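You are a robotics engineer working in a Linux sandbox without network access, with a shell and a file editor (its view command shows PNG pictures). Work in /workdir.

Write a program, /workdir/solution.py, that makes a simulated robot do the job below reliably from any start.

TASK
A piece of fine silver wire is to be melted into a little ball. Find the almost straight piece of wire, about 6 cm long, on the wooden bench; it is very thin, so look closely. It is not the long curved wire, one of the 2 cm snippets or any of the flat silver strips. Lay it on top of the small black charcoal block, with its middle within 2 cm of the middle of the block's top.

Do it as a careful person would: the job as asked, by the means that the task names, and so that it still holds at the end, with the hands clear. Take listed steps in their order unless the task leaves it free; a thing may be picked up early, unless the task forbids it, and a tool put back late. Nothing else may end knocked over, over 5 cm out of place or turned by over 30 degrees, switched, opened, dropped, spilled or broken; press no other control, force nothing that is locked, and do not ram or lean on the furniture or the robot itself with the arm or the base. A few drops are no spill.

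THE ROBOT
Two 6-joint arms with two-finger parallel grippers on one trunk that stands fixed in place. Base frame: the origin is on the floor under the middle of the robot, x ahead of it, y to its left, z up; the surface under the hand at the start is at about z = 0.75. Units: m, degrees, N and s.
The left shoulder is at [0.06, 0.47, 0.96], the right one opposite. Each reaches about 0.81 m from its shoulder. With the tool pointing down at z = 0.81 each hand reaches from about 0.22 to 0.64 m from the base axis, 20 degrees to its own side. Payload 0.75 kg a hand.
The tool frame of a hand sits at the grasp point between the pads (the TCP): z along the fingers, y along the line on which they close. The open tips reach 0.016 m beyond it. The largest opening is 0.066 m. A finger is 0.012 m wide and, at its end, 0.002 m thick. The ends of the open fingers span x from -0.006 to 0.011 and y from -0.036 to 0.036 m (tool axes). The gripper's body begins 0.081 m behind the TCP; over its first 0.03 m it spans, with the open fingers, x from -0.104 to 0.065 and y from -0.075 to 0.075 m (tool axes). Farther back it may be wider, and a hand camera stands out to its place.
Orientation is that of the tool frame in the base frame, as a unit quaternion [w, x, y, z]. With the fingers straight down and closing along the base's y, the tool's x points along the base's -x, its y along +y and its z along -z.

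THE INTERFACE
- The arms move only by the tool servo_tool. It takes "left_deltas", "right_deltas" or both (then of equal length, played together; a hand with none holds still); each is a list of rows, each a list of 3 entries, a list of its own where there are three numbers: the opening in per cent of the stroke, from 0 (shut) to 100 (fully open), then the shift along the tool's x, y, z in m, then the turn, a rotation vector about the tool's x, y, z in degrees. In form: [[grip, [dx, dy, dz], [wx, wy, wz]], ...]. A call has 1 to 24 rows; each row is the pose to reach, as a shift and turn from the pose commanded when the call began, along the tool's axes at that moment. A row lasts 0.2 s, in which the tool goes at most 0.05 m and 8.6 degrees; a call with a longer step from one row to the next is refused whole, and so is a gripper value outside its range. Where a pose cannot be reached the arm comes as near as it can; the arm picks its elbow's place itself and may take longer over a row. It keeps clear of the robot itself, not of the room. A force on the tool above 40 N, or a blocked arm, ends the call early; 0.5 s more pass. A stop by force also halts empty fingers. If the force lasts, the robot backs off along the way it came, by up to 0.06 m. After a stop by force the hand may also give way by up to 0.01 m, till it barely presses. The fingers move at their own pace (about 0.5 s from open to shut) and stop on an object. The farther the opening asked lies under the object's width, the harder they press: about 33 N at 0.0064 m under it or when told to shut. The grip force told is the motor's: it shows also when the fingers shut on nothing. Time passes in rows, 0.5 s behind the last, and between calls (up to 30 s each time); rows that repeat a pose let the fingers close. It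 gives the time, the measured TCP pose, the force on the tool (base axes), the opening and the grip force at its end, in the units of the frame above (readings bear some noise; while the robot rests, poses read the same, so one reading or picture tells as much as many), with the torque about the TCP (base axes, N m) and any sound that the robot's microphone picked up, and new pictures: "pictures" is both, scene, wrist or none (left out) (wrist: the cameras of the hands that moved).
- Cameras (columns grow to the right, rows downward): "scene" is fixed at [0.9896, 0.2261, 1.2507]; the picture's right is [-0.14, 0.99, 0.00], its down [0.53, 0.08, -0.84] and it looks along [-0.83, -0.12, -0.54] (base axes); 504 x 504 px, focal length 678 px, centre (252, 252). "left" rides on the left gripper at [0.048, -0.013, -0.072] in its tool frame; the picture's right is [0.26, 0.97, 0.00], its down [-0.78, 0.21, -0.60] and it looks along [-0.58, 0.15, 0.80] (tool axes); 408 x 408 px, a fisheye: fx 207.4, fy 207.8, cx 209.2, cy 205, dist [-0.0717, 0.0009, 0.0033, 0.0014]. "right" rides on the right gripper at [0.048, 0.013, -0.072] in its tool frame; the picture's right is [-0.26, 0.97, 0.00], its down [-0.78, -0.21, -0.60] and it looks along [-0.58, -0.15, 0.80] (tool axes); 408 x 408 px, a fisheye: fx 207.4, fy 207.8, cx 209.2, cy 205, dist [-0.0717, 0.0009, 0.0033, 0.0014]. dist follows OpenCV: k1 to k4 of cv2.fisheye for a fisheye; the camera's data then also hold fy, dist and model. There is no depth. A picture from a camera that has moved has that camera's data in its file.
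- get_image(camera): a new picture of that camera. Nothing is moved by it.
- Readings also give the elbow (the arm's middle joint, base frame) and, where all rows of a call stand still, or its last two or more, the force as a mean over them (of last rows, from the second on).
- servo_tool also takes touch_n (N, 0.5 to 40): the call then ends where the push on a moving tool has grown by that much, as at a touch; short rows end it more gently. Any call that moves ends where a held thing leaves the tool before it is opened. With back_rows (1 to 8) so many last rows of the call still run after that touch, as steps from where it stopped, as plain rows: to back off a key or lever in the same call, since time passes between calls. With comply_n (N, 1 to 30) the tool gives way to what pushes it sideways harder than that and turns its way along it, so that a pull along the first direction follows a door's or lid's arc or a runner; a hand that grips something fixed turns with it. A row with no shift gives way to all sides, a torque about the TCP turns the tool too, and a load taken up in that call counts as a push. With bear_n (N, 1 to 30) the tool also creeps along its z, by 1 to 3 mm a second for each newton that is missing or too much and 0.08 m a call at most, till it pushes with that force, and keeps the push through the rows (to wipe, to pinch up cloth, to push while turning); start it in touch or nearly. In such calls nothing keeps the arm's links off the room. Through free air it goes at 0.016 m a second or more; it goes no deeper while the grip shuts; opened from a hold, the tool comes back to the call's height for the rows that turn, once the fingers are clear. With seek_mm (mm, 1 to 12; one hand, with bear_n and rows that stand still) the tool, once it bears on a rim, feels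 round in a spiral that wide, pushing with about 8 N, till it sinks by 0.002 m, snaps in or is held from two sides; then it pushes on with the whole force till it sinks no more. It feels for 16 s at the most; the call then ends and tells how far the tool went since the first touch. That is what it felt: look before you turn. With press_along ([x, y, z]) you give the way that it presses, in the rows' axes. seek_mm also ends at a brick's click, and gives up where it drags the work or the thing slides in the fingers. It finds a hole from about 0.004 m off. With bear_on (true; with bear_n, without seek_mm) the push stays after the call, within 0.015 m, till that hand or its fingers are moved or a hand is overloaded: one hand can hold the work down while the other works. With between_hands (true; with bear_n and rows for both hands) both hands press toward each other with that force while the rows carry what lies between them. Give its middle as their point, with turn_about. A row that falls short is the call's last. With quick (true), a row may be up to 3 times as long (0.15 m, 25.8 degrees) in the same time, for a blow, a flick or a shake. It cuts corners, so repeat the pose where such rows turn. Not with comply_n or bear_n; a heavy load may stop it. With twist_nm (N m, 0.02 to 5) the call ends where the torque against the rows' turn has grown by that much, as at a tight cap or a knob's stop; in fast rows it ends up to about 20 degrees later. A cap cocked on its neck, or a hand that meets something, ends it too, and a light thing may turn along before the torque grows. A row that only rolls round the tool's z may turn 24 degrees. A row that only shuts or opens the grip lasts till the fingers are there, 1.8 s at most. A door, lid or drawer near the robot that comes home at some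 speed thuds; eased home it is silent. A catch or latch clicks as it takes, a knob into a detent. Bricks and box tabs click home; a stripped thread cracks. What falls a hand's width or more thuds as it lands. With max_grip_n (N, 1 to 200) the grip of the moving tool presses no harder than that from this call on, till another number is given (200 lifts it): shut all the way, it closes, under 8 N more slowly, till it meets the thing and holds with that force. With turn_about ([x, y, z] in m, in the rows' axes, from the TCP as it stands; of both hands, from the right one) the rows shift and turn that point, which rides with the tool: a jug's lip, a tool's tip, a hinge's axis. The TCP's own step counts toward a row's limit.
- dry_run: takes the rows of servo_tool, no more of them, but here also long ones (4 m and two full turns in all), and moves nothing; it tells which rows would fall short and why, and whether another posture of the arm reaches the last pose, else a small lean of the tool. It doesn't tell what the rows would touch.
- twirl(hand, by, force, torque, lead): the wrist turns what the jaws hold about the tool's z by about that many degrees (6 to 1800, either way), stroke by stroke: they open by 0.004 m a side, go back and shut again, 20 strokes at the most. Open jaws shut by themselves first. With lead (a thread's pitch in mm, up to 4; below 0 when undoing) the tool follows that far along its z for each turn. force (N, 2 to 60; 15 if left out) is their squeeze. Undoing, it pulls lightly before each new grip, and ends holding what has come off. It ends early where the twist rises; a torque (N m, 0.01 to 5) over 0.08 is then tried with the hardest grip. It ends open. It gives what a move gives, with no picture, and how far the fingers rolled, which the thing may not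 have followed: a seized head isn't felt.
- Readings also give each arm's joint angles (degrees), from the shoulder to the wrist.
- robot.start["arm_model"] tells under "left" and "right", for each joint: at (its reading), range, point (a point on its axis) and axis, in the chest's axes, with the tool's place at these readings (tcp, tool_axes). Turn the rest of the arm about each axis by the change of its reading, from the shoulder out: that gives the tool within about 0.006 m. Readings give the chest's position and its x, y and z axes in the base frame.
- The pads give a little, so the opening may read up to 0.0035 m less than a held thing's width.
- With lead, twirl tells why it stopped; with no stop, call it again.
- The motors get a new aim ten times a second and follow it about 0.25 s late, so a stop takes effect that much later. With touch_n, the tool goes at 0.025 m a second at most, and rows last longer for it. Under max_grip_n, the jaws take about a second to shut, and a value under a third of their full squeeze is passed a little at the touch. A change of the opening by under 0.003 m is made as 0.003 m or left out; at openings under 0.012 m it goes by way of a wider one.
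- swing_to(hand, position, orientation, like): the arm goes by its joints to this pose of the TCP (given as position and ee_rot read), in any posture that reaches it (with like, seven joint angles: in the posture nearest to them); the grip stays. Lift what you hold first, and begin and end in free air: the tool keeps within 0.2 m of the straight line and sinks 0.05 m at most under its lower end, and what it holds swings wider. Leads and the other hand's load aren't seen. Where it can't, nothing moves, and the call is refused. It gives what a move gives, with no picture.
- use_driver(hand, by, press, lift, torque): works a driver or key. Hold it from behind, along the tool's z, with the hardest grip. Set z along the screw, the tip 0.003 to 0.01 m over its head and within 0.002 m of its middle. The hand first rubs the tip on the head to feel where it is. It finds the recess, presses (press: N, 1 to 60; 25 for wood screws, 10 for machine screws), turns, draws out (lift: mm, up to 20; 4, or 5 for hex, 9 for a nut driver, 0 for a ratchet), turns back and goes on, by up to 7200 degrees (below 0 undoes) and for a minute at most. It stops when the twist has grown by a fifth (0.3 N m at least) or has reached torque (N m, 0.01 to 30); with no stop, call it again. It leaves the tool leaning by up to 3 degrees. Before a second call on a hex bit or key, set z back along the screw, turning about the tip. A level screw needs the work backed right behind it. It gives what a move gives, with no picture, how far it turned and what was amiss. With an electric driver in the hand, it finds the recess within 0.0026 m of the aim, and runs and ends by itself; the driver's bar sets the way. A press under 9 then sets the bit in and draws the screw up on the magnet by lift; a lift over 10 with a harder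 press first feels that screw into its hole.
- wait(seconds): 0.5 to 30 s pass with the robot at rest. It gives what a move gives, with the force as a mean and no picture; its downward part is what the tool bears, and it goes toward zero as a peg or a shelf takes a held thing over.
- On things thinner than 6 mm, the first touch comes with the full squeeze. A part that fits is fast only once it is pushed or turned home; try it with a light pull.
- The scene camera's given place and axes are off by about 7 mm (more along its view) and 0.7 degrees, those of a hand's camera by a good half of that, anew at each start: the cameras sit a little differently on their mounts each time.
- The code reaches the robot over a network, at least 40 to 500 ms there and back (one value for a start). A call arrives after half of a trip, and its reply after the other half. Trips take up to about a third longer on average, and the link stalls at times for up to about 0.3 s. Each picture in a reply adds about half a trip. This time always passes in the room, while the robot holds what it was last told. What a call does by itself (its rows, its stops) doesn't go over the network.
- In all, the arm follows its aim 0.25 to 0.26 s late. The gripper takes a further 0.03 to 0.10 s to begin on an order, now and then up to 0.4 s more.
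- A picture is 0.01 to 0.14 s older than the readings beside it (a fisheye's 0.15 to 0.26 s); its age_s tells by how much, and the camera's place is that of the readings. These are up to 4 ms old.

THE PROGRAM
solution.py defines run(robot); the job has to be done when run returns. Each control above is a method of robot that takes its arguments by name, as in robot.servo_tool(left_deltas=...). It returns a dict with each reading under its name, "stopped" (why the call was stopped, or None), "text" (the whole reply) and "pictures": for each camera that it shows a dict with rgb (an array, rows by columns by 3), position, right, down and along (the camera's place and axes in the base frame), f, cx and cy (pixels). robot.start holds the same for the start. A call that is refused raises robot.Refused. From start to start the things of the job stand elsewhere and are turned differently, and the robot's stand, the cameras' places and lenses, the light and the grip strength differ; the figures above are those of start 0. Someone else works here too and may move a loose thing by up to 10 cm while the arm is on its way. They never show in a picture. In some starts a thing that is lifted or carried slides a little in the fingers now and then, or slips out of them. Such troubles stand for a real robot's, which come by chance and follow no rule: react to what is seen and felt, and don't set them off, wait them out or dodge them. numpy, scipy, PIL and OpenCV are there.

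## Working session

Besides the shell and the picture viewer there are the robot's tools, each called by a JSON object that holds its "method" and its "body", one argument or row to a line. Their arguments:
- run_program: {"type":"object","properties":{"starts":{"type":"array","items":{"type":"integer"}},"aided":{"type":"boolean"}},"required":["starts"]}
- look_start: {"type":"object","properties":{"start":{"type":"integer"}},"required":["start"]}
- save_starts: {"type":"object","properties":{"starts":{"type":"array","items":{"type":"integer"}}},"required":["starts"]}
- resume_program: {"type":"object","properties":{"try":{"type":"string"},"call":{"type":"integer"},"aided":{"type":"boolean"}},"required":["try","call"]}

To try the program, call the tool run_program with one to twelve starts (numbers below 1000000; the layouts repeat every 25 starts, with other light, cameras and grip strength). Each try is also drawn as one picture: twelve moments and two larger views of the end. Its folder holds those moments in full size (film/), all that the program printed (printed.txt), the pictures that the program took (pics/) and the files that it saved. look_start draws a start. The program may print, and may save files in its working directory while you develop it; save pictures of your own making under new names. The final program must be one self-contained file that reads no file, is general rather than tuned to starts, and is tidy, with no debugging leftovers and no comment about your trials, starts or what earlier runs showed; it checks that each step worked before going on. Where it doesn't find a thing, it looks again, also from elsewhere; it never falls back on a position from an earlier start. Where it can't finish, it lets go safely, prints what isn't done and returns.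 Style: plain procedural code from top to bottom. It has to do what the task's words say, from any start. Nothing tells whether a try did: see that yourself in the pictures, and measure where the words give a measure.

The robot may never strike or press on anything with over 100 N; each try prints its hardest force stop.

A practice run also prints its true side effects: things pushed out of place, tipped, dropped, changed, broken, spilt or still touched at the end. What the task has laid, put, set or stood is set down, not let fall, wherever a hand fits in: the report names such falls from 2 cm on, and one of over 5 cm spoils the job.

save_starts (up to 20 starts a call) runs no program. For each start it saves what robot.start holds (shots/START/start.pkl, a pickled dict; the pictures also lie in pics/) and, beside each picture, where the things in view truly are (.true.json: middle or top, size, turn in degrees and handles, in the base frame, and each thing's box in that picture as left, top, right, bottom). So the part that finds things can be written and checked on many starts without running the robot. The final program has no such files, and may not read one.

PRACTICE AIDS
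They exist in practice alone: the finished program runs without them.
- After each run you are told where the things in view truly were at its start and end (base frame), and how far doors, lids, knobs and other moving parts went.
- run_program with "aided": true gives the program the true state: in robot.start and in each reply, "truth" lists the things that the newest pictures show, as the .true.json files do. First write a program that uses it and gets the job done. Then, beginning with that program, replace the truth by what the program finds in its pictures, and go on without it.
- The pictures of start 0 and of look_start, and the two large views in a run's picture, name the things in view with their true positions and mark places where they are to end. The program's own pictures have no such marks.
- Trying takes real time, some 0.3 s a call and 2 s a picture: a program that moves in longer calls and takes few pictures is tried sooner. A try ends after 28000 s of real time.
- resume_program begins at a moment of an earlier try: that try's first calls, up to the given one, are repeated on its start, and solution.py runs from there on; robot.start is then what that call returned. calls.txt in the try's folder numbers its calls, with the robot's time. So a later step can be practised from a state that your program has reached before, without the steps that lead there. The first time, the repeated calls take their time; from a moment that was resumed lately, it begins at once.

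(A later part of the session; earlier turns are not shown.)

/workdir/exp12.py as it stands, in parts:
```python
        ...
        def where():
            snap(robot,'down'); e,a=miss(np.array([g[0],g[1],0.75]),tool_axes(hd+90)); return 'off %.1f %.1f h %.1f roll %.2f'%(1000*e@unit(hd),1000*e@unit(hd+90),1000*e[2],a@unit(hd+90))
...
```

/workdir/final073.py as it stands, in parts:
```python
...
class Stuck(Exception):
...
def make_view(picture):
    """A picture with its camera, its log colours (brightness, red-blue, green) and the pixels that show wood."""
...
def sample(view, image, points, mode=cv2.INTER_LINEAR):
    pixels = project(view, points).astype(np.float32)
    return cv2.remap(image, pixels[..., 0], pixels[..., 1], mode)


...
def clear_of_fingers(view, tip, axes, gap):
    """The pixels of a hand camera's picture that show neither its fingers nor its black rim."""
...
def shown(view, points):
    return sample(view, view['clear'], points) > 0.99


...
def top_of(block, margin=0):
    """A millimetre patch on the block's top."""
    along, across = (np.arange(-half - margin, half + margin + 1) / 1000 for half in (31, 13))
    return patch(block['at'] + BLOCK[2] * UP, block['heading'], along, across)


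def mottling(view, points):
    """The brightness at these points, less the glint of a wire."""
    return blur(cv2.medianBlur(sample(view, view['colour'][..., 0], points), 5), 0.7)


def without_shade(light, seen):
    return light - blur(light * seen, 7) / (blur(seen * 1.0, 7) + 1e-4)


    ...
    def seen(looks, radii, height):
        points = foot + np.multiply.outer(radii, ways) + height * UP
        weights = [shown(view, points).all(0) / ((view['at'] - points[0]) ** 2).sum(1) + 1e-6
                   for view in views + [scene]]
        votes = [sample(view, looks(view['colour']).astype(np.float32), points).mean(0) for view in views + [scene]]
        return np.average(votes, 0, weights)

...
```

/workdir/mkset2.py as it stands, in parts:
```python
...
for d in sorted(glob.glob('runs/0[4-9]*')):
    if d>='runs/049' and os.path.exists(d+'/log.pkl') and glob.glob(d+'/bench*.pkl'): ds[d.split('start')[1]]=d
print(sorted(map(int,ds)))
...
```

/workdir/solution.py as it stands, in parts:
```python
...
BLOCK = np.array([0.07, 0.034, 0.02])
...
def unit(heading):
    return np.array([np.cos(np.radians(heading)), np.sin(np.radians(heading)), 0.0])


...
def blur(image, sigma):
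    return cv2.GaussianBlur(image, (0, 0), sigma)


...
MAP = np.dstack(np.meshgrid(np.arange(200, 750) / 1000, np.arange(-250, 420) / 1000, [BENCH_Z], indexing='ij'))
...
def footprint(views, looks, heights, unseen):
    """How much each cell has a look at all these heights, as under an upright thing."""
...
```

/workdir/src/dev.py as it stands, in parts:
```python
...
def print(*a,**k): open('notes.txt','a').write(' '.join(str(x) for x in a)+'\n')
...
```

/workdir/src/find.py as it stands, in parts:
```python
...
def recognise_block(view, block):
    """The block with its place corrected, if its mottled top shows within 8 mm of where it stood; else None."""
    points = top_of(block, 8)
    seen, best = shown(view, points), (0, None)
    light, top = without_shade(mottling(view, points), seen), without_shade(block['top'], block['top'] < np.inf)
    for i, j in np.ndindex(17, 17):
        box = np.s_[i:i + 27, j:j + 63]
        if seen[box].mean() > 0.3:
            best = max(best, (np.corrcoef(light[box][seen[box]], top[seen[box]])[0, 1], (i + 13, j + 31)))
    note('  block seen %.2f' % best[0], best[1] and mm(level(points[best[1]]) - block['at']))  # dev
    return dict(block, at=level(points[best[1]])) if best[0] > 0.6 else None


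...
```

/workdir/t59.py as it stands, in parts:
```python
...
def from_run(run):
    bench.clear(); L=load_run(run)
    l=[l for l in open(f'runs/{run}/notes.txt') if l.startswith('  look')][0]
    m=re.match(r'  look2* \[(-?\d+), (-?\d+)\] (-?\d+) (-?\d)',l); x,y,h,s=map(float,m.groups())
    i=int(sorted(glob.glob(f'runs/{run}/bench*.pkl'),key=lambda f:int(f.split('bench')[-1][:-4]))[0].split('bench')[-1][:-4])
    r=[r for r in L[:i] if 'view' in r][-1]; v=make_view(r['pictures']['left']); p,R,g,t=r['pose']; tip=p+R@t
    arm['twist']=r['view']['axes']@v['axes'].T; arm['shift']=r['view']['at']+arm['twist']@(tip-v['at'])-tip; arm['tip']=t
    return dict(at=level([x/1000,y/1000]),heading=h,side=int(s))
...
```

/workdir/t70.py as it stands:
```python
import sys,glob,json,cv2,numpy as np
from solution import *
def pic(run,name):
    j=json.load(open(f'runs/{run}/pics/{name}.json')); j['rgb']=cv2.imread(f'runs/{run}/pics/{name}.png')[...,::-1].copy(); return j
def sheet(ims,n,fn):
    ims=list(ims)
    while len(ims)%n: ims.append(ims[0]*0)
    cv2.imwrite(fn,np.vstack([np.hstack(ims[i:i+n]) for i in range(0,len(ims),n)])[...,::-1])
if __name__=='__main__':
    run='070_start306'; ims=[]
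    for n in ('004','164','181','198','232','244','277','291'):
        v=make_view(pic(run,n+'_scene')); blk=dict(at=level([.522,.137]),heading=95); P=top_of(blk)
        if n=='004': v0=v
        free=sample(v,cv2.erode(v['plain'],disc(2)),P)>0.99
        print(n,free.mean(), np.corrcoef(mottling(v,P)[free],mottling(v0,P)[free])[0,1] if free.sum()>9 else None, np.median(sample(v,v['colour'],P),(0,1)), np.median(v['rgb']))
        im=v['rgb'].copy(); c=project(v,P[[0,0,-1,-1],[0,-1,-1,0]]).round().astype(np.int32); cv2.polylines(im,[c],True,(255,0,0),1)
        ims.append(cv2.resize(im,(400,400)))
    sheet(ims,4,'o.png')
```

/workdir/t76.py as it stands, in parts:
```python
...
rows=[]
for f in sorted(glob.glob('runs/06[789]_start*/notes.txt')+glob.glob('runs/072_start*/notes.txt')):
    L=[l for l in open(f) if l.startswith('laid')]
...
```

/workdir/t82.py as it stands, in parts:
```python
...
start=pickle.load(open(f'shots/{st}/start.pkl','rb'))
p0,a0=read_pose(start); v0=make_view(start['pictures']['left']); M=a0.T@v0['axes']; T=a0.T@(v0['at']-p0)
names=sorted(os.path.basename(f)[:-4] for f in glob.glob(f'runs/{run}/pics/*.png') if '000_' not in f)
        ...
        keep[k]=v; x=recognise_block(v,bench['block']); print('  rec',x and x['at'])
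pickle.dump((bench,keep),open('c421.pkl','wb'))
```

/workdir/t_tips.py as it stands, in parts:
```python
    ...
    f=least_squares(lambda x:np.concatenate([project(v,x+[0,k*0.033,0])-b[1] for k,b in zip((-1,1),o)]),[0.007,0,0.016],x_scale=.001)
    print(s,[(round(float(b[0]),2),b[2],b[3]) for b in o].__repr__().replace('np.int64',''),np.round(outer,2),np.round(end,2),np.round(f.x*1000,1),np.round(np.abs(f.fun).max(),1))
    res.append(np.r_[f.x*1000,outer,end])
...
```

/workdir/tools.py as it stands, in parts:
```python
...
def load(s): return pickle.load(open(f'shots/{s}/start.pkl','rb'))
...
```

View /workdir/o2.png

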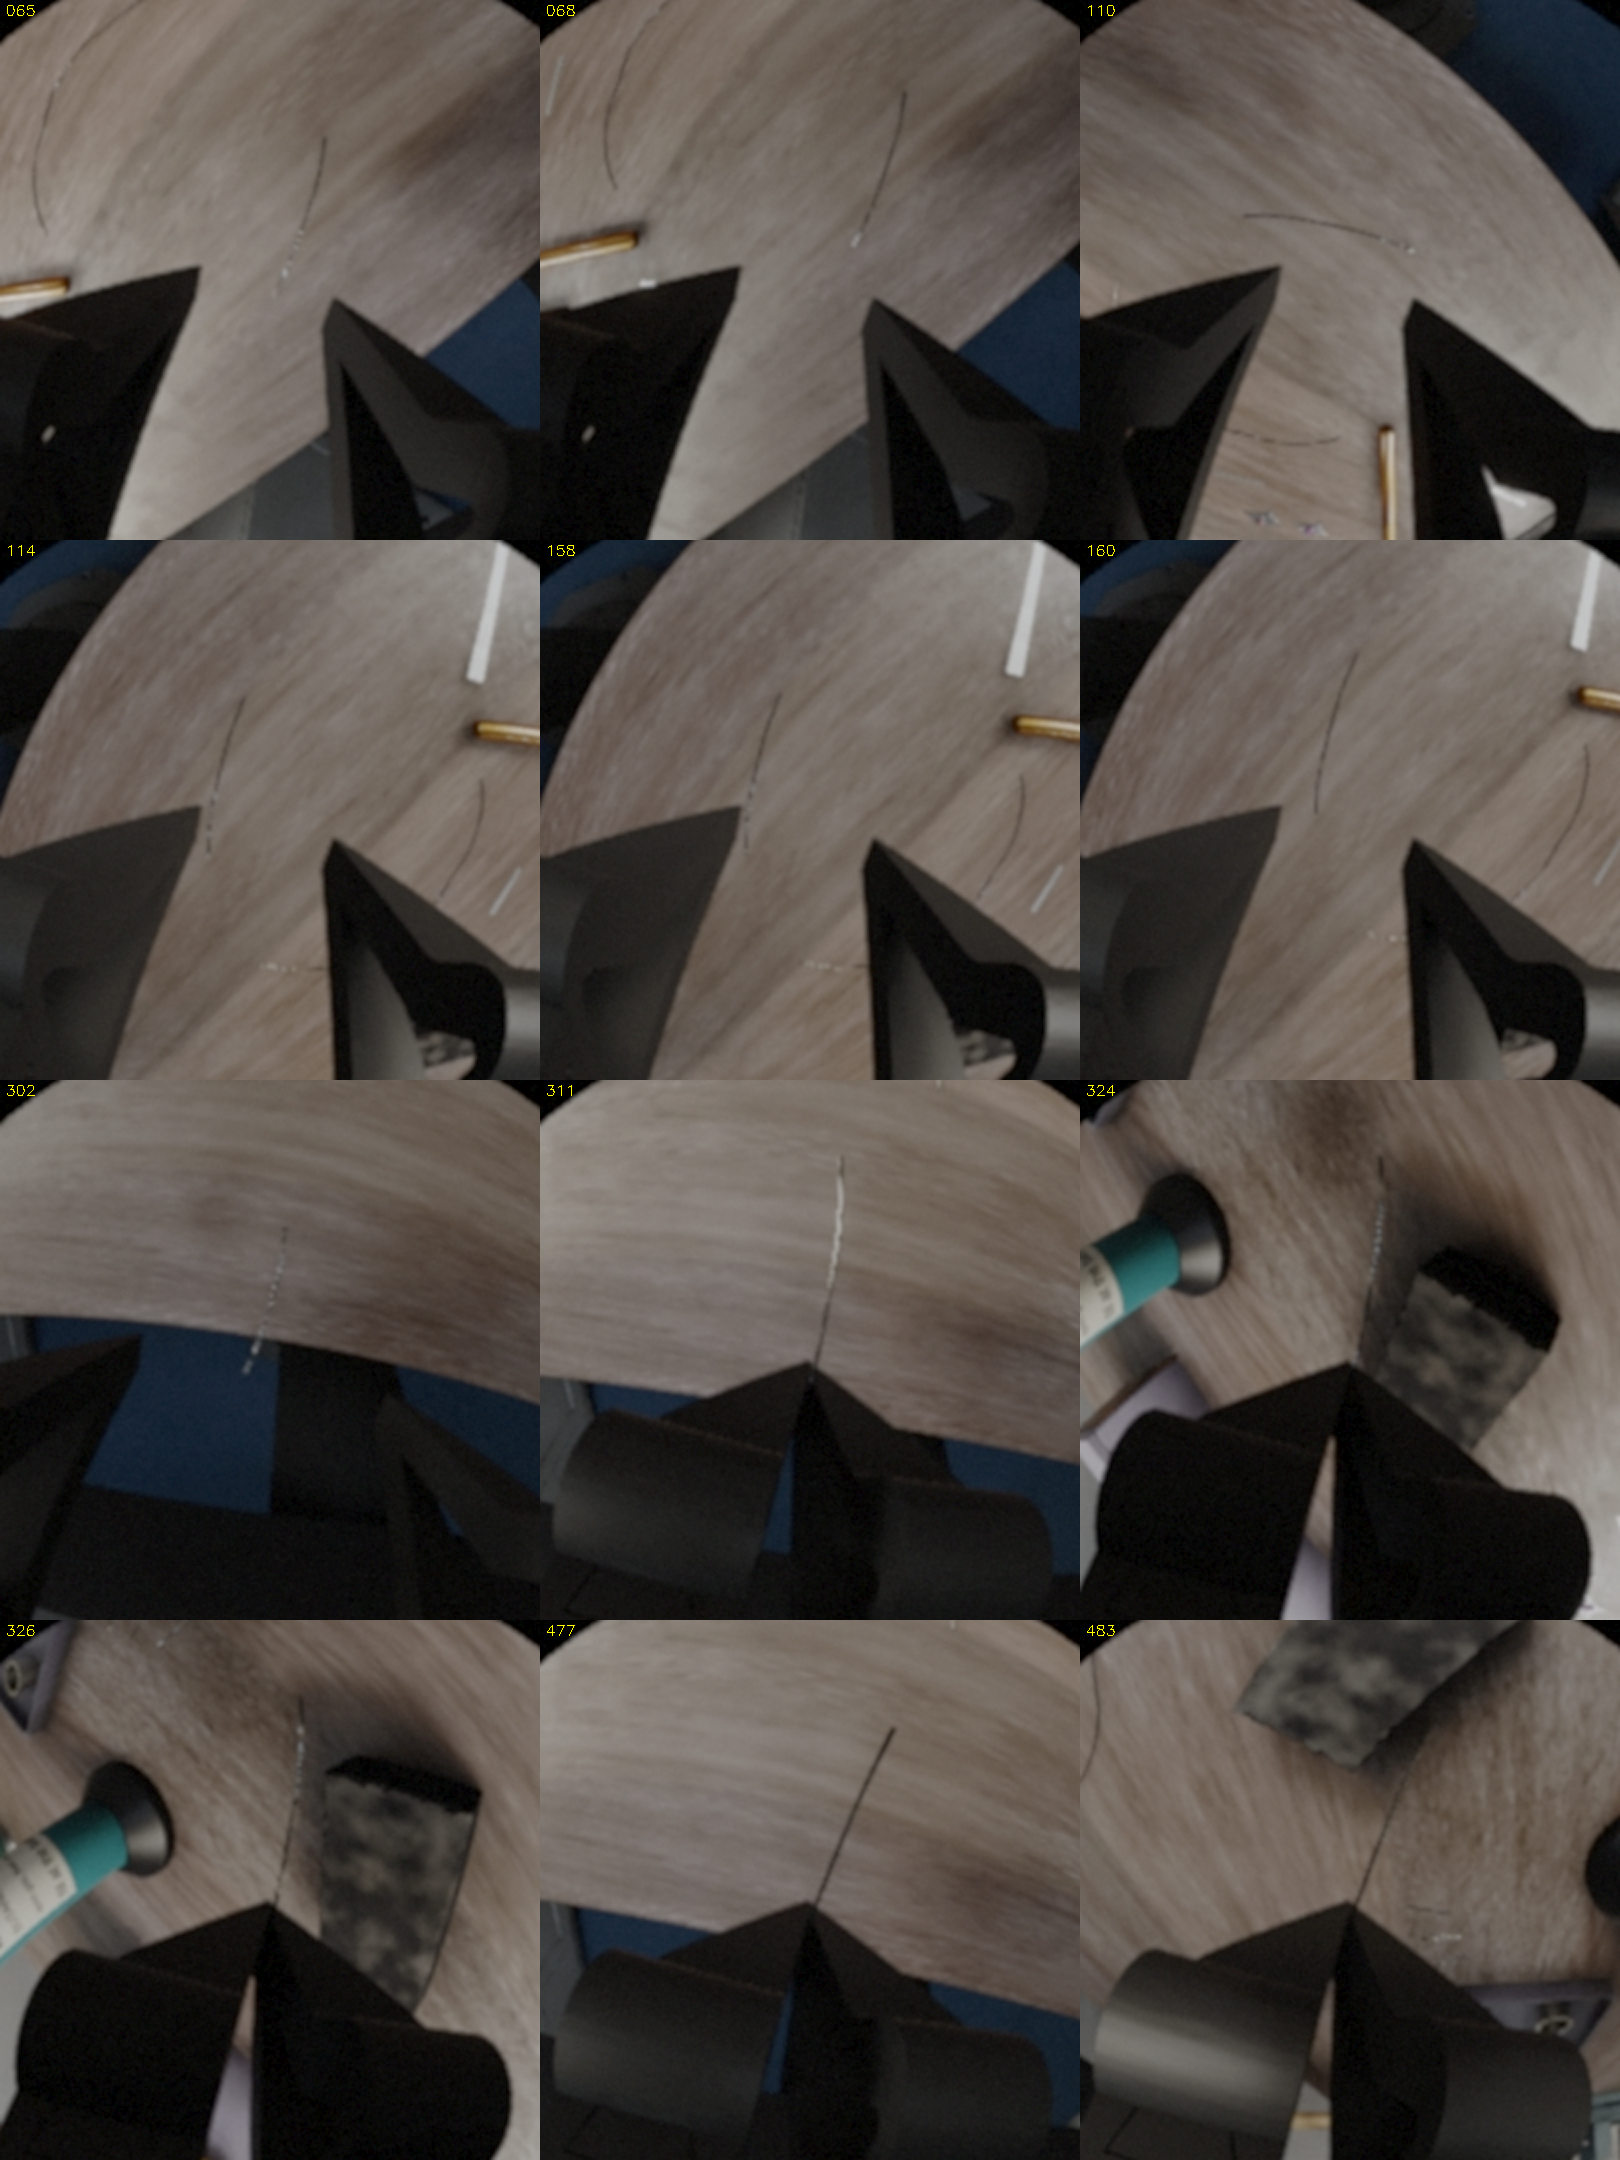

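```bash
cd /workdir; ls runs | tail -62 | tr '\n' ' '; ls runs/072_start*/ | head -12; cat > t83.py <<'E'
from t70 import *
import pickle,os
def likeness(view,block,R=45):
    points=top_of(block,R); seen=shown(view,points)
    light=without_shade(mottling(view,points),seen); top=without_shade(block['top'],block['top']<np.inf)
    s=seen.astype(np.float32); l=(light*seen).astype(np.float32); t=top.astype(np.float32); one=np.ones_like(t)
    m=lambda a,b: cv2.matchTemplate(a,b,cv2.TM_CCORR)
    n=np.maximum(m(s,one),1); ml=m(l,one)/n; mt=m(s,t)/n
    c=(m(l,t)/n-ml*mt)/np.sqrt(np.maximum((m(l*l,one)/n-ml**2)*(m(s,t*t)/n-mt**2),1e-12))
    col=sample(view,view['colour'],points)*seen[...,None]
    cols=np.dstack([m(np.ascontiguousarray(col[...,k],np.float32),one)/n for k in range(3)])
    return np.where(n>0.3*t.size,c,0),n/t.size,cols
def report(tag,v,b):
    c,n,cols=likeness(v,b); i,j=np.unravel_index(c.argmax(),c.shape)
    if c.max()<=0: return
    d=c.copy(); d[max(i-7,0):i+8,max(j-7,0):j+8]=0; a,e=np.unravel_index(d.argmax(),d.shape)
    print(tag,'best %.2f'%c[i,j],(i-45,j-45),'seen %.2f'%n[i,j],np.round(cols[i,j],2),' other %.2f'%d[a,e],(a-45,e-45),'seen %.2f'%n[a,e],np.round(cols[a,e],2))
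if __name__=='__main__':
    b,keep=pickle.load(open('c421.pkl','rb'))
    for k in ('324','326','483','485','648','658','660'): report(k,keep[k],b['block'])
    for d in sorted(glob.glob('runs/07[12]_start*'))+sorted(glob.glob('runs/06[789]_start*')):
        if not os.path.exists(d+'/log.pkl'): continue
        LOG=pickle.load(open(d+'/log.pkl','rb')); bs=sorted(glob.glob(d+'/bench*.pkl'),key=lambda f:int(f.split('bench')[-1][:-4]))
        if not bs: continue
        blk=pickle.load(open(bs[-1],'rb'))['block']; k0=int(bs[-1].split('bench')[-1][:-4])
        if 'top' not in blk: continue
        for k,r in enumerate(LOG):
            if k>k0 and 'view' in r:
                pos,axes,gap,tip=r['pose']; T=pos+axes@tip
                if np.linalg.norm((T-blk['at'])[:2])>0.075 or k<len(LOG)-30: continue
                v=make_view(r['pictures']['left']); v['clear']=clear_of_fingers(v,T,axes,gap); v['at'],v['axes']=r['view']['at'],r['view']['axes']
                report('%s %d gap %.3f'%(d[5:],k,gap),v,blk)
E
time python3 t83.py 2>&1 | sed 's/np.int64//g'
```

```text
067_start205 067_start206 067_start207 067_start208 067_start209 067_start210 067_start211 068_start212 068_start213 068_start214 068_start215 068_start216 068_start217 068_start218 068_start219 068_start220 068_start221 068_start222 068_start223 069_start224 069_start234 069_start235 069_start236 069_start237 069_start242 069_start243 069_start247 069_start272 070_start300 070_start301 070_start302 070_start303 070_start304 070_start305 070_start306 070_start307 070_start308 070_start309 070_start310 070_start311 072_start300 072_start303 072_start304 072_start306 072_start309 072_start313 072_start317 072_start318 072_start322 072_start323 073_start412 073_start413 073_start414 073_start415 073_start416 073_start417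 073_start418 073_start419 073_start420 073_start421 073_start422 073_start423 runs/072_start300/:
bench140.pkl
bench41.pkl
calls.txt
film
film.png
log.pkl
notes.txt
pics
printed.txt
solution.py

324 best 0.42 ((7), (12)) seen 0.84 [-2.21 -0.03  0.  ]  other 0.41 ((15), (13)) seen 0.66 [-2.37 -0.03 -0.  ]
326 best 0.48 ((0), (0)) seen 0.88 [-1.39 -0.03  0.01]  other 0.40 ((3), (25)) seen 0.79 [-2.   -0.06  0.  ]
483 best 0.83 ((-1), (0)) seen 0.77 [-0.68 -0.11  0.02]  other 0.47 ((5), (22)) seen 0.35 [-0.72 -0.12  0.01]
485 best 0.85 ((0), (0)) seen 0.92 [-0.71 -0.13  0.02]  other 0.44 ((5), (21)) seen 0.54 [-0.76 -0.14  0.01]
648 best 0.81 ((-1), (0)) seen 0.87 [-0.74 -0.07  0.02]  other 0.47 ((-23), (37)) seen 0.37 [-0.58  0.03  0.  ]
658 best 0.75 ((-1), (0)) seen 0.83 [-0.69 -0.12  0.02]  other 0.41 ((22), (19)) seen 0.38 [-0.17 -0.05  0.  ]
660 best 0.73 ((-1), (0)) seen 1.00 [-0.72 -0.12  0.02]  other 0.42 ((20), (20)) seen 0.80 [-0.27 -0.05  0.  ]
072_start300 426 gap 0.000 best 0.88 ((1), (0)) seen 0.98 [-1.34 -0.02 -0.01]  other 0.46 ((11), (-35)) seen 0.92 [-0.95  0.09 -0.02]
072_start300 438 gap 0.018 best 0.83 ((0), (0)) seen 1.00 [-1.12 -0.03 -0.01]  other 0.43 ((11), (-35)) seen 0.87 [-0.71  0.07 -0.01]
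072_start303 159 gap 0.000 best 0.82 ((1), (-1)) seen 1.00 [-1.62  0.03 -0.  ]  other 0.41 ((32), (-11)) seen 0.84 [-0.5   0.12 -0.01]
072_start303 166 gap 0.018 best 0.85 ((0), (0)) seen 1.00 [-1.25  0.02 -0.  ]  other 0.38 ((-44), (-8)) seen 0.99 [-0.61  0.11 -0.04]
072_start304 170 gap 0.000 best 0.88 ((1), (0)) seen 0.92 [-0.96 -0.08 -0.  ]  other 0.50 ((20), (37)) seen 0.41 [-0.64  0.06 -0.02]
072_start304 180 gap 0.018 best 0.88 ((1), (0)) seen 1.00 [-0.7  -0.07 -0.  ]  other 0.39 ((-15), (-36)) seen 0.80 [-0.73  0.05 -0.02]
072_start306 242 gap 0.000 best 0.91 ((0), (0)) seen 0.97 [-0.73 -0.15  0.01]  other 0.51 ((-27), (-36)) seen 0.31 [-0.11 -0.02  0.  ]
072_start306 249 gap 0.018 best 0.93 ((0), (0)) seen 1.00 [-0.64 -0.15  0.01]  other 0.46 ((40), (-40)) seen 0.53 [ 0.09  0.02 -0.01]
072_start309 435 gap 0.000 best 0.84 ((0), (0)) seen 0.57 [-1.36 -0.12  0.  ]  other 0.59 ((-12), (19)) seen 0.33 [-1.39 -0.02 -0.01]
072_start309 442 gap 0.018 best 0.90 ((1), (0)) seen 1.00 [-0.89 -0.11  0.01]  other 0.43 ((-41), (11)) seen 1.00 [-0.42  0.09 -0.03]
072_start313 154 gap 0.000 best 0.78 ((1), (0)) seen 1.00 [-1.05  0.09 -0.01]  other 0.41 ((6), (27)) seen 0.95 [-0.95  0.15 -0.03]
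072_start313 162 gap 0.018 best 0.84 ((1), (0)) seen 1.00 [-0.83  0.06 -0.01]  other 0.40 ((-29), (-44)) seen 0.36 [-0.55  0.09 -0.02]
072_start313 164 gap 0.018 best 0.82 ((0), (0)) seen 1.00 [-0.83  0.04 -0.01]  other 0.42 ((22), (20)) seen 0.96 [-0.57  0.18 -0.03]
072_start317 182 gap 0.000 best 0.80 ((0), (1)) seen 1.00 [-1.24 -0.04 -0.01]  other 0.55 ((23), (39)) seen 0.34 [-0.45 -0.01 -0.01]
072_start317 190 gap 0.018 best 0.82 ((1), (0)) seen 1.00 [-1.14 -0.04 -0.01]  other 0.42 ((-9), (-38)) seen 0.73 [-1.34  0.06 -0.02]
072_start318 174 gap 0.000 best 0.88 ((0), (0)) seen 1.00 [-1.11 -0.2   0.01]  other 0.48 ((-5), (-39)) seen 0.75 [-0.82 -0.13 -0.  ]
072_start318 182 gap 0.018 best 0.90 ((0), (0)) seen 1.00 [-1.07 -0.18  0.01]  other 0.54 ((-24), (-44)) seen 0.41 [-0.58 -0.01 -0.01]
072_start322 532 gap 0.000 best 0.85 ((0), (0)) seen 0.95 [-0.68 -0.05 -0.  ]  other 0.49 ((5), (40)) seen 0.32 [-0.7  -0.02 -0.01]
072_start322 541 gap 0.018 best 0.86 ((0), (0)) seen 1.00 [-0.65 -0.06 -0.01]  other 0.33 ((20), (23)) seen 1.00 [-0.15 -0.03 -0.  ]
072_start322 543 gap 0.018 best 0.84 ((0), (0)) seen 1.00 [-0.62 -0.07 -0.  ]  other 0.36 ((14), (-34)) seen 1.00 [-0.18 -0.02 -0.  ]
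072_start323 139 gap 0.000 best 0.78 ((0), (0)) seen 0.99 [-0.83 -0.08  0.01]  other 0.39 ((2), (25)) seen 0.66 [-0.88 -0.07  0.  ]
072_start323 147 gap 0.018 best 0.88 ((0), (0)) seen 1.00 [-0.77 -0.09  0.01]  other 0.42 ((-42), (-26)) seen 0.86 [ 0.06 -0.01  0.01]
067_start200 278 gap 0.000 best 0.79 ((-2), (0)) seen 0.98 [-1.21  0.02  0.  ]  other 0.50 ((25), (36)) seen 0.37 [-0.41  0.04 -0.  ]
067_start200 285 gap 0.018 best 0.75 ((-1), (0)) seen 1.00 [-0.91 -0.    0.  ]  other 0.40 ((9), (-35)) seen 0.76 [-0.49  0.05  0.  ]
067_start201 136 gap 0.000 best 0.91 ((0), (0)) seen 1.00 [-0.75 -0.07 -0.01]  other 0.48 ((8), (25)) seen 0.68 [-0.8  -0.01 -0.02]
067_start201 144 gap 0.018 best 0.93 ((0), (0)) seen 1.00 [-0.58 -0.08 -0.01]  other 0.40 ((42), (-45)) seen 0.59 [ 0.26 -0.02  0.02]
067_start202 148 gap 0.000 best 0.90 ((0), (0)) seen 1.00 [-0.81 -0.11 -0.  ]  other 0.52 ((7), (45)) seen 0.36 [-0.72 -0.07 -0.01]
067_start202 156 gap 0.018 best 0.84 ((0), (0)) seen 1.00 [-0.7  -0.13 -0.  ]  other 0.33 ((20), (23)) seen 1.00 [-0.16 -0.05 -0.  ]
067_start203 139 gap 0.000 best 0.88 ((0), (0)) seen 1.00 [-1.02 -0.04  0.  ]  other 0.44 ((-32), (-8)) seen 0.71 [-0.46  0.11 -0.03]
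067_start203 146 gap 0.018 best 0.85 ((1), (0)) seen 1.00 [-0.94 -0.01  0.  ]  other 0.49 ((43), (-22)) seen 0.48 [-0.17  0.08 -0.02]
067_start204 185 gap 0.000 best 0.77 ((0), (0)) seen 0.94 [-1.05  0.03 -0.01]  other 0.46 ((6), (39)) seen 0.32 [-0.92  0.06 -0.  ]
067_start204 194 gap 0.018 best 0.83 ((1), (0)) seen 1.00 [-0.62  0.02 -0.  ]  other 0.44 ((-17), (-36)) seen 0.70 [-1.02  0.15 -0.03]
067_start205 172 gap 0.000 best 0.86 ((0), (0)) seen 1.00 [-0.72 -0.12  0.  ]  other 0.51 ((3), (25)) seen 0.69 [-0.79 -0.1  -0.  ]
067_start205 180 gap 0.018 best 0.86 ((0), (0)) seen 1.00 [-0.67 -0.12  0.  ]  other 0.34 ((4), (27)) seen 1.00 [-0.49 -0.05 -0.01]
067_start206 236 gap 0.000 best 0.92 ((0), (0)) seen 0.84 [-0.89 -0.09  0.01]  other 0.59 ((5), (21)) seen 0.53 [-0.88 -0.07  0.01]
067_start206 245 gap 0.018 best 0.94 ((0), (0)) seen 1.00 [-0.6  -0.12  0.  ]  other 0.40 ((-22), (-20)) seen 1.00 [-0.18 -0.05 -0.  ]
067_start207 158 gap 0.000 best 0.86 ((0), (0)) seen 1.00 [-0.63 -0.16  0.  ]  other 0.42 ((6), (38)) seen 0.62 [-0.48 -0.12 -0.  ]
067_start207 170 gap 0.018 best 0.88 ((0), (0)) seen 1.00 [-0.64 -0.16  0.  ]  other 0.39 ((-10), (34)) seen 0.77 [-0.58 -0.08 -0.  ]
067_start208 246 gap 0.000 best 0.78 ((0), (1)) seen 1.00 [-1.84 -0.05 -0.04]  other 0.44 ((-45), (-11)) seen 0.55 [-0.98  0.07 -0.09]
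067_start208 255 gap 0.018 best 0.80 ((0), (0)) seen 1.00 [-1.07 -0.03 -0.03]  other 0.43 ((-24), (41)) seen 1.00 [-1.03 -0.03 -0.11]
067_start209 400 gap 0.000 best 0.66 ((-5), (2)) seen 1.00 [-0.98 -0.04  0.02]  other 0.43 ((-6), (-27)) seen 0.98 [-0.84 -0.01  0.01]
067_start209 412 gap 0.018 best 0.84 ((1), (0)) seen 1.00 [-0.8  -0.04  0.01]  other 0.45 ((45), (4)) seen 0.36 [0.03 0.02 0.  ]
067_start209 414 gap 0.018 best 0.88 ((0), (0)) seen 0.97 [-0.81 -0.03  0.02]  other 0.46 ((19), (23)) seen 0.31 [-0.75  0.    0.01]
067_start210 342 gap 0.000 best 0.91 ((0), (0)) seen 1.00 [-0.74 -0.13  0.  ]  other 0.44 ((6), (24)) seen 0.70 [-0.82 -0.09 -0.  ]
067_start210 350 gap 0.018 best 0.95 ((0), (0)) seen 1.00 [-0.66 -0.13  0.  ]  other 0.40 ((10), (-33)) seen 0.75 [-0.31 -0.05 -0.  ]
067_start210 352 gap 0.018 best 0.95 ((0), (0)) seen 1.00 [-0.66 -0.13  0.  ]  other 0.39 ((9), (-35)) seen 1.00 [-0.24 -0.06 -0.  ]
068_start212 238 gap 0.000 best 0.92 ((0), (0)) seen 0.98 [-0.58 -0.03 -0.  ]  other 0.35 ((-12), (34)) seen 0.96 [-0.23  0.01  0.  ]
068_start212 247 gap 0.018 best 0.94 ((0), (0)) seen 1.00 [-0.5  -0.06 -0.  ]  other 0.36 ((5), (20)) seen 0.94 [-0.36 -0.04  0.  ]
068_start213 153 gap 0.000 best 0.79 ((0), (0)) seen 1.00 [-1.14 -0.05 -0.  ]  other 0.47 ((4), (23)) seen 0.71 [-1.19 -0.03 -0.01]
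068_start213 161 gap 0.018 best 0.88 ((0), (0)) seen 1.00 [-0.81 -0.04 -0.  ]  other 0.37 ((4), (24)) seen 1.00 [-0.78  0.01 -0.02]
068_start213 163 gap 0.018 best 0.86 ((0), (0)) seen 1.00 [-0.79 -0.05 -0.  ]  other 0.36 ((3), (25)) seen 1.00 [-0.78  0.   -0.02]
068_start213 165 gap 0.018 best 0.87 ((0), (1)) seen 1.00 [ 2.8   0.09 -0.03]  other 0.41 ((44), (-43)) seen 0.47 [ 3.5   0.14 -0.03]
068_start214 139 gap 0.000 best 0.88 ((0), (0)) seen 1.00 [-0.6  -0.03 -0.01]  other 0.42 ((16), (41)) seen 0.52 [-0.29  0.08 -0.01]
068_start214 147 gap 0.018 best 0.85 ((0), (0)) seen 1.00 [-0.56 -0.04 -0.01]  other 0.37 ((31), (-42)) seen 0.57 [ 0.17 -0.07  0.01]
068_start215 151 gap 0.000 best 0.86 ((0), (0)) seen 1.00 [-0.71 -0.08 -0.  ]  other 0.40 ((3), (26)) seen 0.67 [-0.71 -0.07 -0.01]
068_start215 158 gap 0.018 best 0.83 ((0), (0)) seen 1.00 [-0.64 -0.09 -0.01]  other 0.33 ((20), (23)) seen 1.00 [-0.11 -0.06 -0.  ]
068_start216 154 gap 0.000 best 0.80 ((0), (0)) seen 1.00 [-0.67 -0.12  0.01]  other 0.49 ((41), (-43)) seen 0.60 [ 0.12 -0.05  0.01]
068_start216 164 gap 0.018 best 0.89 ((-2), (0)) seen 1.00 [-0.61 -0.13  0.01]  other 0.40 ((44), (-42)) seen 0.60 [ 0.1  -0.05  0.  ]
068_start217 211 gap 0.000 best 0.80 ((1), (1)) seen 0.99 [-0.92  0.04 -0.  ]  other 0.45 ((22), (12)) seen 0.65 [-0.14 -0.02 -0.  ]
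068_start217 221 gap 0.018 best 0.68 ((1), (0)) seen 1.00 [-0.83  0.05 -0.  ]  other 0.44 ((-2), (-39)) seen 0.73 [-1.32  0.13 -0.01]
068_start218 182 gap 0.000 best 0.91 ((0), (-1)) seen 1.00 [-0.74 -0.13 -0.01]  other 0.42 ((15), (-34)) seen 0.69 [-0.75 -0.05 -0.05]
068_start218 192 gap 0.018 best 0.91 ((-1), (-1)) seen 1.00 [-0.47  0.04 -0.01]  other 0.38 ((-5), (-21)) seen 0.84 [-0.36  0.06 -0.01]
068_start219 142 gap 0.000 best 0.85 ((0), (0)) seen 1.00 [-0.96 -0.15  0.02]  other 0.49 ((-3), (-26)) seen 0.75 [-0.95 -0.09  0.01]
068_start219 149 gap 0.018 best 0.86 ((0), (0)) seen 1.00 [-0.94 -0.17  0.01]  other 0.43 ((-4), (-25)) seen 0.97 [-0.75 -0.07  0.01]
068_start220 269 gap 0.000 best 0.93 ((0), (0)) seen 1.00 [-0.71 -0.02  0.01]  other 0.47 ((15), (45)) seen 0.35 [-0.73  0.07 -0.  ]
068_start220 278 gap 0.018 best 0.96 ((0), (0)) seen 1.00 [-0.64 -0.03  0.  ]  other 0.39 ((8), (20)) seen 1.00 [-0.65  0.05 -0.  ]
068_start221 149 gap 0.000 best 0.77 ((0), (0)) seen 0.98 [-1.26 -0.04 -0.02]  other 0.50 ((11), (45)) seen 0.31 [-1.15  0.05 -0.02]
068_start221 160 gap 0.018 best 0.83 ((0), (0)) seen 1.00 [-0.92 -0.1  -0.01]  other 0.34 ((11), (-35)) seen 0.77 [-0.45 -0.04 -0.01]
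068_start223 136 gap 0.000 best 0.85 ((0), (0)) seen 1.00 [-0.68 -0.05  0.  ]  other 0.37 ((-43), (-24)) seen 0.55 [0.1  0.   0.01]
068_start223 143 gap 0.018 best 0.89 ((0), (0)) seen 1.00 [-0.66 -0.07 -0.  ]  other 0.44 ((-43), (-22)) seen 0.59 [ 0.08 -0.02  0.01]
069_start224 164 gap 0.000 best 0.84 ((0), (0)) seen 1.00 [-0.73 -0.09 -0.01]  other 0.45 ((17), (24)) seen 0.75 [-0.35 -0.04 -0.  ]
069_start224 172 gap 0.018 best 0.87 ((0), (0)) seen 1.00 [-0.66 -0.1  -0.01]  other 0.35 ((17), (-14)) seen 1.00 [-0.32 -0.04 -0.  ]
069_start234 334 gap 0.000 best 0.87 ((0), (1)) seen 1.00 [-1.19 -0.09  0.  ]  other 0.43 ((27), (-11)) seen 0.88 [-0.78  0.06 -0.02]
069_start234 345 gap 0.018 best 0.91 ((0), (0)) seen 1.00 [-0.92 -0.02 -0.  ]  other 0.44 ((-22), (-21)) seen 0.97 [-0.42  0.13 -0.02]
069_start235 252 gap 0.000 best 0.91 ((0), (0)) seen 1.00 [-0.72 -0.08  0.01]  other 0.46 ((-24), (-37)) seen 0.43 [-0.18 -0.03  0.01]
069_start235 261 gap 0.018 best 0.94 ((0), (0)) seen 1.00 [-0.69 -0.08  0.01]  other 0.40 ((12), (-35)) seen 0.77 [-0.21 -0.01  0.  ]
069_start236 198 gap 0.000 best 0.89 ((0), (0)) seen 0.91 [-0.92 -0.03 -0.01]  other 0.52 ((22), (23)) seen 0.39 [-0.53  0.06 -0.02]
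069_start236 205 gap 0.019 best 0.89 ((0), (0)) seen 1.00 [-0.75 -0.03 -0.01]  other 0.59 ((45), (41)) seen 0.44 [-0.2   0.09 -0.03]
069_start237 213 gap 0.000 best 0.92 ((0), (0)) seen 1.00 [-0.62 -0.02 -0.  ]  other 0.45 ((-4), (-23)) seen 0.69 [-0.67  0.01 -0.01]
069_start237 223 gap 0.018 best 0.94 ((0), (0)) seen 1.00 [-0.53 -0.06 -0.  ]  other 0.32 ((20), (20)) seen 1.00 [-0.18 -0.   -0.  ]
069_start242 155 gap 0.000 best 0.83 ((0), (0)) seen 0.98 [-1.24 -0.01 -0.01]  other 0.40 ((22), (6)) seen 0.74 [-0.47 -0.   -0.  ]
069_start242 162 gap 0.018 best 0.85 ((1), (0)) seen 1.00 [-1.11 -0.02 -0.01]  other 0.43 ((-10), (-37)) seen 0.73 [-1.3   0.09 -0.03]
069_start243 227 gap 0.000 best 0.90 ((0), (0)) seen 1.00 [-1.15 -0.11 -0.01]  other 0.44 ((1), (26)) seen 0.65 [-1.24 -0.1  -0.01]
069_start243 234 gap 0.018 best 0.89 ((0), (0)) seen 1.00 [-1.13 -0.1  -0.01]  other 0.43 ((14), (-34)) seen 0.75 [-1.13  0.   -0.04]
069_start247 361 gap 0.000 best 0.83 ((-3), (-1)) seen 1.00 [-0.74 -0.12 -0.  ]  other 0.43 ((-1), (26)) seen 0.88 [-0.59 -0.08 -0.  ]
069_start247 369 gap 0.018 best 0.83 ((-2), (-1)) seen 1.00 [-0.7  -0.11 -0.  ]  other 0.39 ((0), (26)) seen 1.00 [-0.48 -0.07 -0.  ]
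069_start272 276 gap 0.000 best 0.80 ((0), (0)) seen 0.93 [-0.48 -0.05 -0.  ]  other 0.43 ((6), (39)) seen 0.30 [-0.44 -0.03 -0.  ]
069_start272 284 gap 0.018 best 0.76 ((0), (0)) seen 1.00 [-0.44 -0.06 -0.  ]  other 0.33 ((20), (23)) seen 1.00 [-0.08 -0.02  0.  ]
real	0m7.031s
user	0m4.668s
sys	0m1.851s
```

```bash
cd /workdir; cat > t84.py <<'E'
from t70 import *
import pickle
b,keep=pickle.load(open('c421.pkl','rb'))
def peaks(views):
    grey = footprint(views, dark_grey, (0.002, 0.01, 0.018), 0.4)
    top = np.dstack([footprint(views, lambda colour: colour[..., k], BLOCK[2:], 0) for k in range(3)])
    hue = np.clip(2 - np.abs(blur(top, 2) - [-0.75, -0.08, 0]) / [0.5, 0.1, 0.025], 0, 1).min(2)
    mottled = np.clip(np.sqrt(blur((blur(top[..., 0], 1.2) - blur(top[..., 0], 4)) ** 2, 2)) / 0.06, 0, 1)
    offsets = np.dstack(np.mgrid[-50:51, -50:51]) / 1000
    S=[]
    for heading in range(-90, 90, 10):
        along, across = offsets @ unit(heading)[:2], offsets @ unit(heading + 90)[:2]
        def mean(left, right, low, high, image=grey):
            inside = (along > left) & (along < right) & (across > low) & (across < high)
            return cv2.filter2D(image, -1, inside / inside.sum())
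        a, b = BLOCK[:2] / 2
        sides = np.sort([mean(a, a + 0.009, -b, b), mean(-a - 0.009, -a, -b, b), mean(-a, a, b, b + 0.009), mean(-a, a, -b - 0.009, -b)], 0)
        score = mean(-a, a, -b, b) - 0.6 * sides.mean(0) - 0.4 * sides[2]
        S.append(score*mean(0.006 - a, a - 0.006, 0.006 - b, b - 0.006, hue * mottled) ** 2)
    S=np.max(S,0); s=S.copy()
    for _ in range(3):
        i,j=np.unravel_index(s.argmax(),s.shape); print('  ',MAP[i,j],round(float(s[i,j]),2),end=''); s[max(i-22,0):i+22,max(j-22,0):j+22]=-1
    print()
    return np.hstack([np.clip(x[200:400,200:420],0,1) for x in ((top[...,0]+1.5)/2,grey,hue*mottled,S*1.5)])
ims=[peaks(keep[k]) for k in keep if k.startswith('views')]
cv2.imwrite('o.png',cv2.resize((np.vstack(ims)*255).astype('u1'),None,fx=1.3,fy=1.3))
print(MAP[0,0],MAP.shape)
for k in keep:
    if k.startswith('bench'): print(k,keep[k]['torch'][:1],len(keep[k]['torch']),keep[k]['scene']['at'],keep[k]['scene']['told'],keep[k]['edge'])
E
time python3 t84.py; cat shots/421/pics/000_scene.true.json | python3 -c "
import json,sys
for t in json.load(sys.stdin): print(t['name'],t.get('centre'),t.get('yaw'))" | head -20; sed -n 108,133p src/cam.py; diff solution.py runs/073_start421/solution.py && echo same
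```

```text
   [0.483 0.097 0.75 ] 0.4   [0.505 0.107 0.75 ] 0.24   [0.477 0.074 0.75 ] 0.17
   [0.482 0.1   0.75 ] 0.46   [0.504 0.113 0.75 ] 0.23   [0.467 0.077 0.75 ] 0.18
   [0.485 0.099 0.75 ] 0.56   [0.507 0.115 0.75 ] 0.22   [0.471 0.076 0.75 ] 0.18
   [0.484 0.099 0.75 ] 0.56   [0.506 0.113 0.75 ] 0.24   [0.471 0.076 0.75 ] 0.19
   [0.485 0.099 0.75 ] 0.56   [0.507 0.111 0.75 ] 0.23   [0.472 0.076 0.75 ] 0.2
   [0.485 0.098 0.75 ] 0.57   [0.507 0.114 0.75 ] 0.23   [0.471 0.075 0.75 ] 0.19
[ 0.2  -0.25  0.75] (550, 670, 3)
bench044 [[0.56550464 0.01934278 0.78       0.02      ]] 18 [-0.07848107  0.5235536   1.38756118] [-0.0807  0.5252  1.3839] {'at': array([0.24161835, 0.        , 0.75      ]), 'heading': np.float64(-1.182749312968652)}
bench105 [[0.56398856 0.01610642 0.78       0.02      ]] 21 [-0.07848107  0.5235536   1.38756118] [-0.0807  0.5252  1.3839] {'at': array([0.23731672, 0.        , 0.75      ]), 'heading': np.float64(-2.6626129359990194)}
bench149 [[0.5709862  0.01810218 0.78       0.02      ]] 21 [-0.07848107  0.5235536   1.38756118] [-0.0807  0.5252  1.3839] {'at': array([0.23751103, 0.        , 0.75      ]), 'heading': np.float64(-2.5951964997455086)}
bench194 [[0.57004428 0.02020815 0.78       0.02      ]] 24 [-0.07848107  0.5235536   1.38756118] [-0.0807  0.5252  1.3839] {'at': array([0.23783523, 0.        , 0.75      ]), 'heading': np.float64(-2.5191518594593014)}
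bench374 [[0.57106995 0.01925623 0.78       0.02      ]] 24 [-0.07848107  0.5235536   1.38756118] [-0.0807  0.5252  1.3839] {'at': array([0.23810979, 0.        , 0.75      ]), 'heading': np.float64(-2.4029237550471785)}
bench527 [[0.57004968 0.0192182  0.78       0.02      ]] 24 [-0.07848107  0.5235536   1.38756118] [-0.0807  0.5252  1.3839] {'at': array([0.23840016, 0.        , 0.75      ]), 'heading': np.float64(-2.3218429476525753)}
def true_up(scene, views):
    """Corrects the scene camera's tilt, which distorts the map, by fitting it together with the hand's views."""
    grain = wood_grain(scene)
    matches = [match_grain(view, grain, 4) for view in views]

    def moved(view, change):
        return dict(view, at=view['at'] + change[:3], axes=turn(change[3:]) @ view['axes'])

    def seems(points, view, change):
        rays, eye = (points - view['at']) @ turn(change[3:]).T, view['at'] + change[:3]
        return eye[:2] + rays[:, :2] * ((BENCH_Z - eye[2]) / rays[:, 2:])

    def misses(x):
        first, *changes = x.reshape(-1, 6)
        parts = [first[:3] / 0.006, first[3:] / 0.01]
        for view, match, change in zip(views, matches, changes):
            miss = seems(match[:, :3], view, change) - seems(np.c_[match[:, 3:5], match[:, 2]], scene, first)
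            scale = 0.0005 * (1 + change[2] / (view['at'][2] - BENCH_Z))
            parts.append((miss * match[:, 5:]).ravel() / np.median(match[:, 5]) / scale)
            parts.append((view['at'] + change[:3] - view['told']) / 0.02)
        return np.concatenate(parts)

    fit = least_squares(misses, np.zeros(6 * len(views) + 6), loss='soft_l1', x_scale=0.01).x.reshape(-1, 6)
    return [moved(view, change) for view, change in zip([scene] + views, fit)]


same
real	0m35.373s
user	0m33.603s
sys	0m2.522s
Traceback (most recent call last):
  File "<string>", line 3, in <module>
    for t in json.load(sys.stdin): print(t['name'],t.get('centre'),t.get('yaw'))
                                         ~^^^^^^^^
TypeError: string indices must be integers, not 'str'
```

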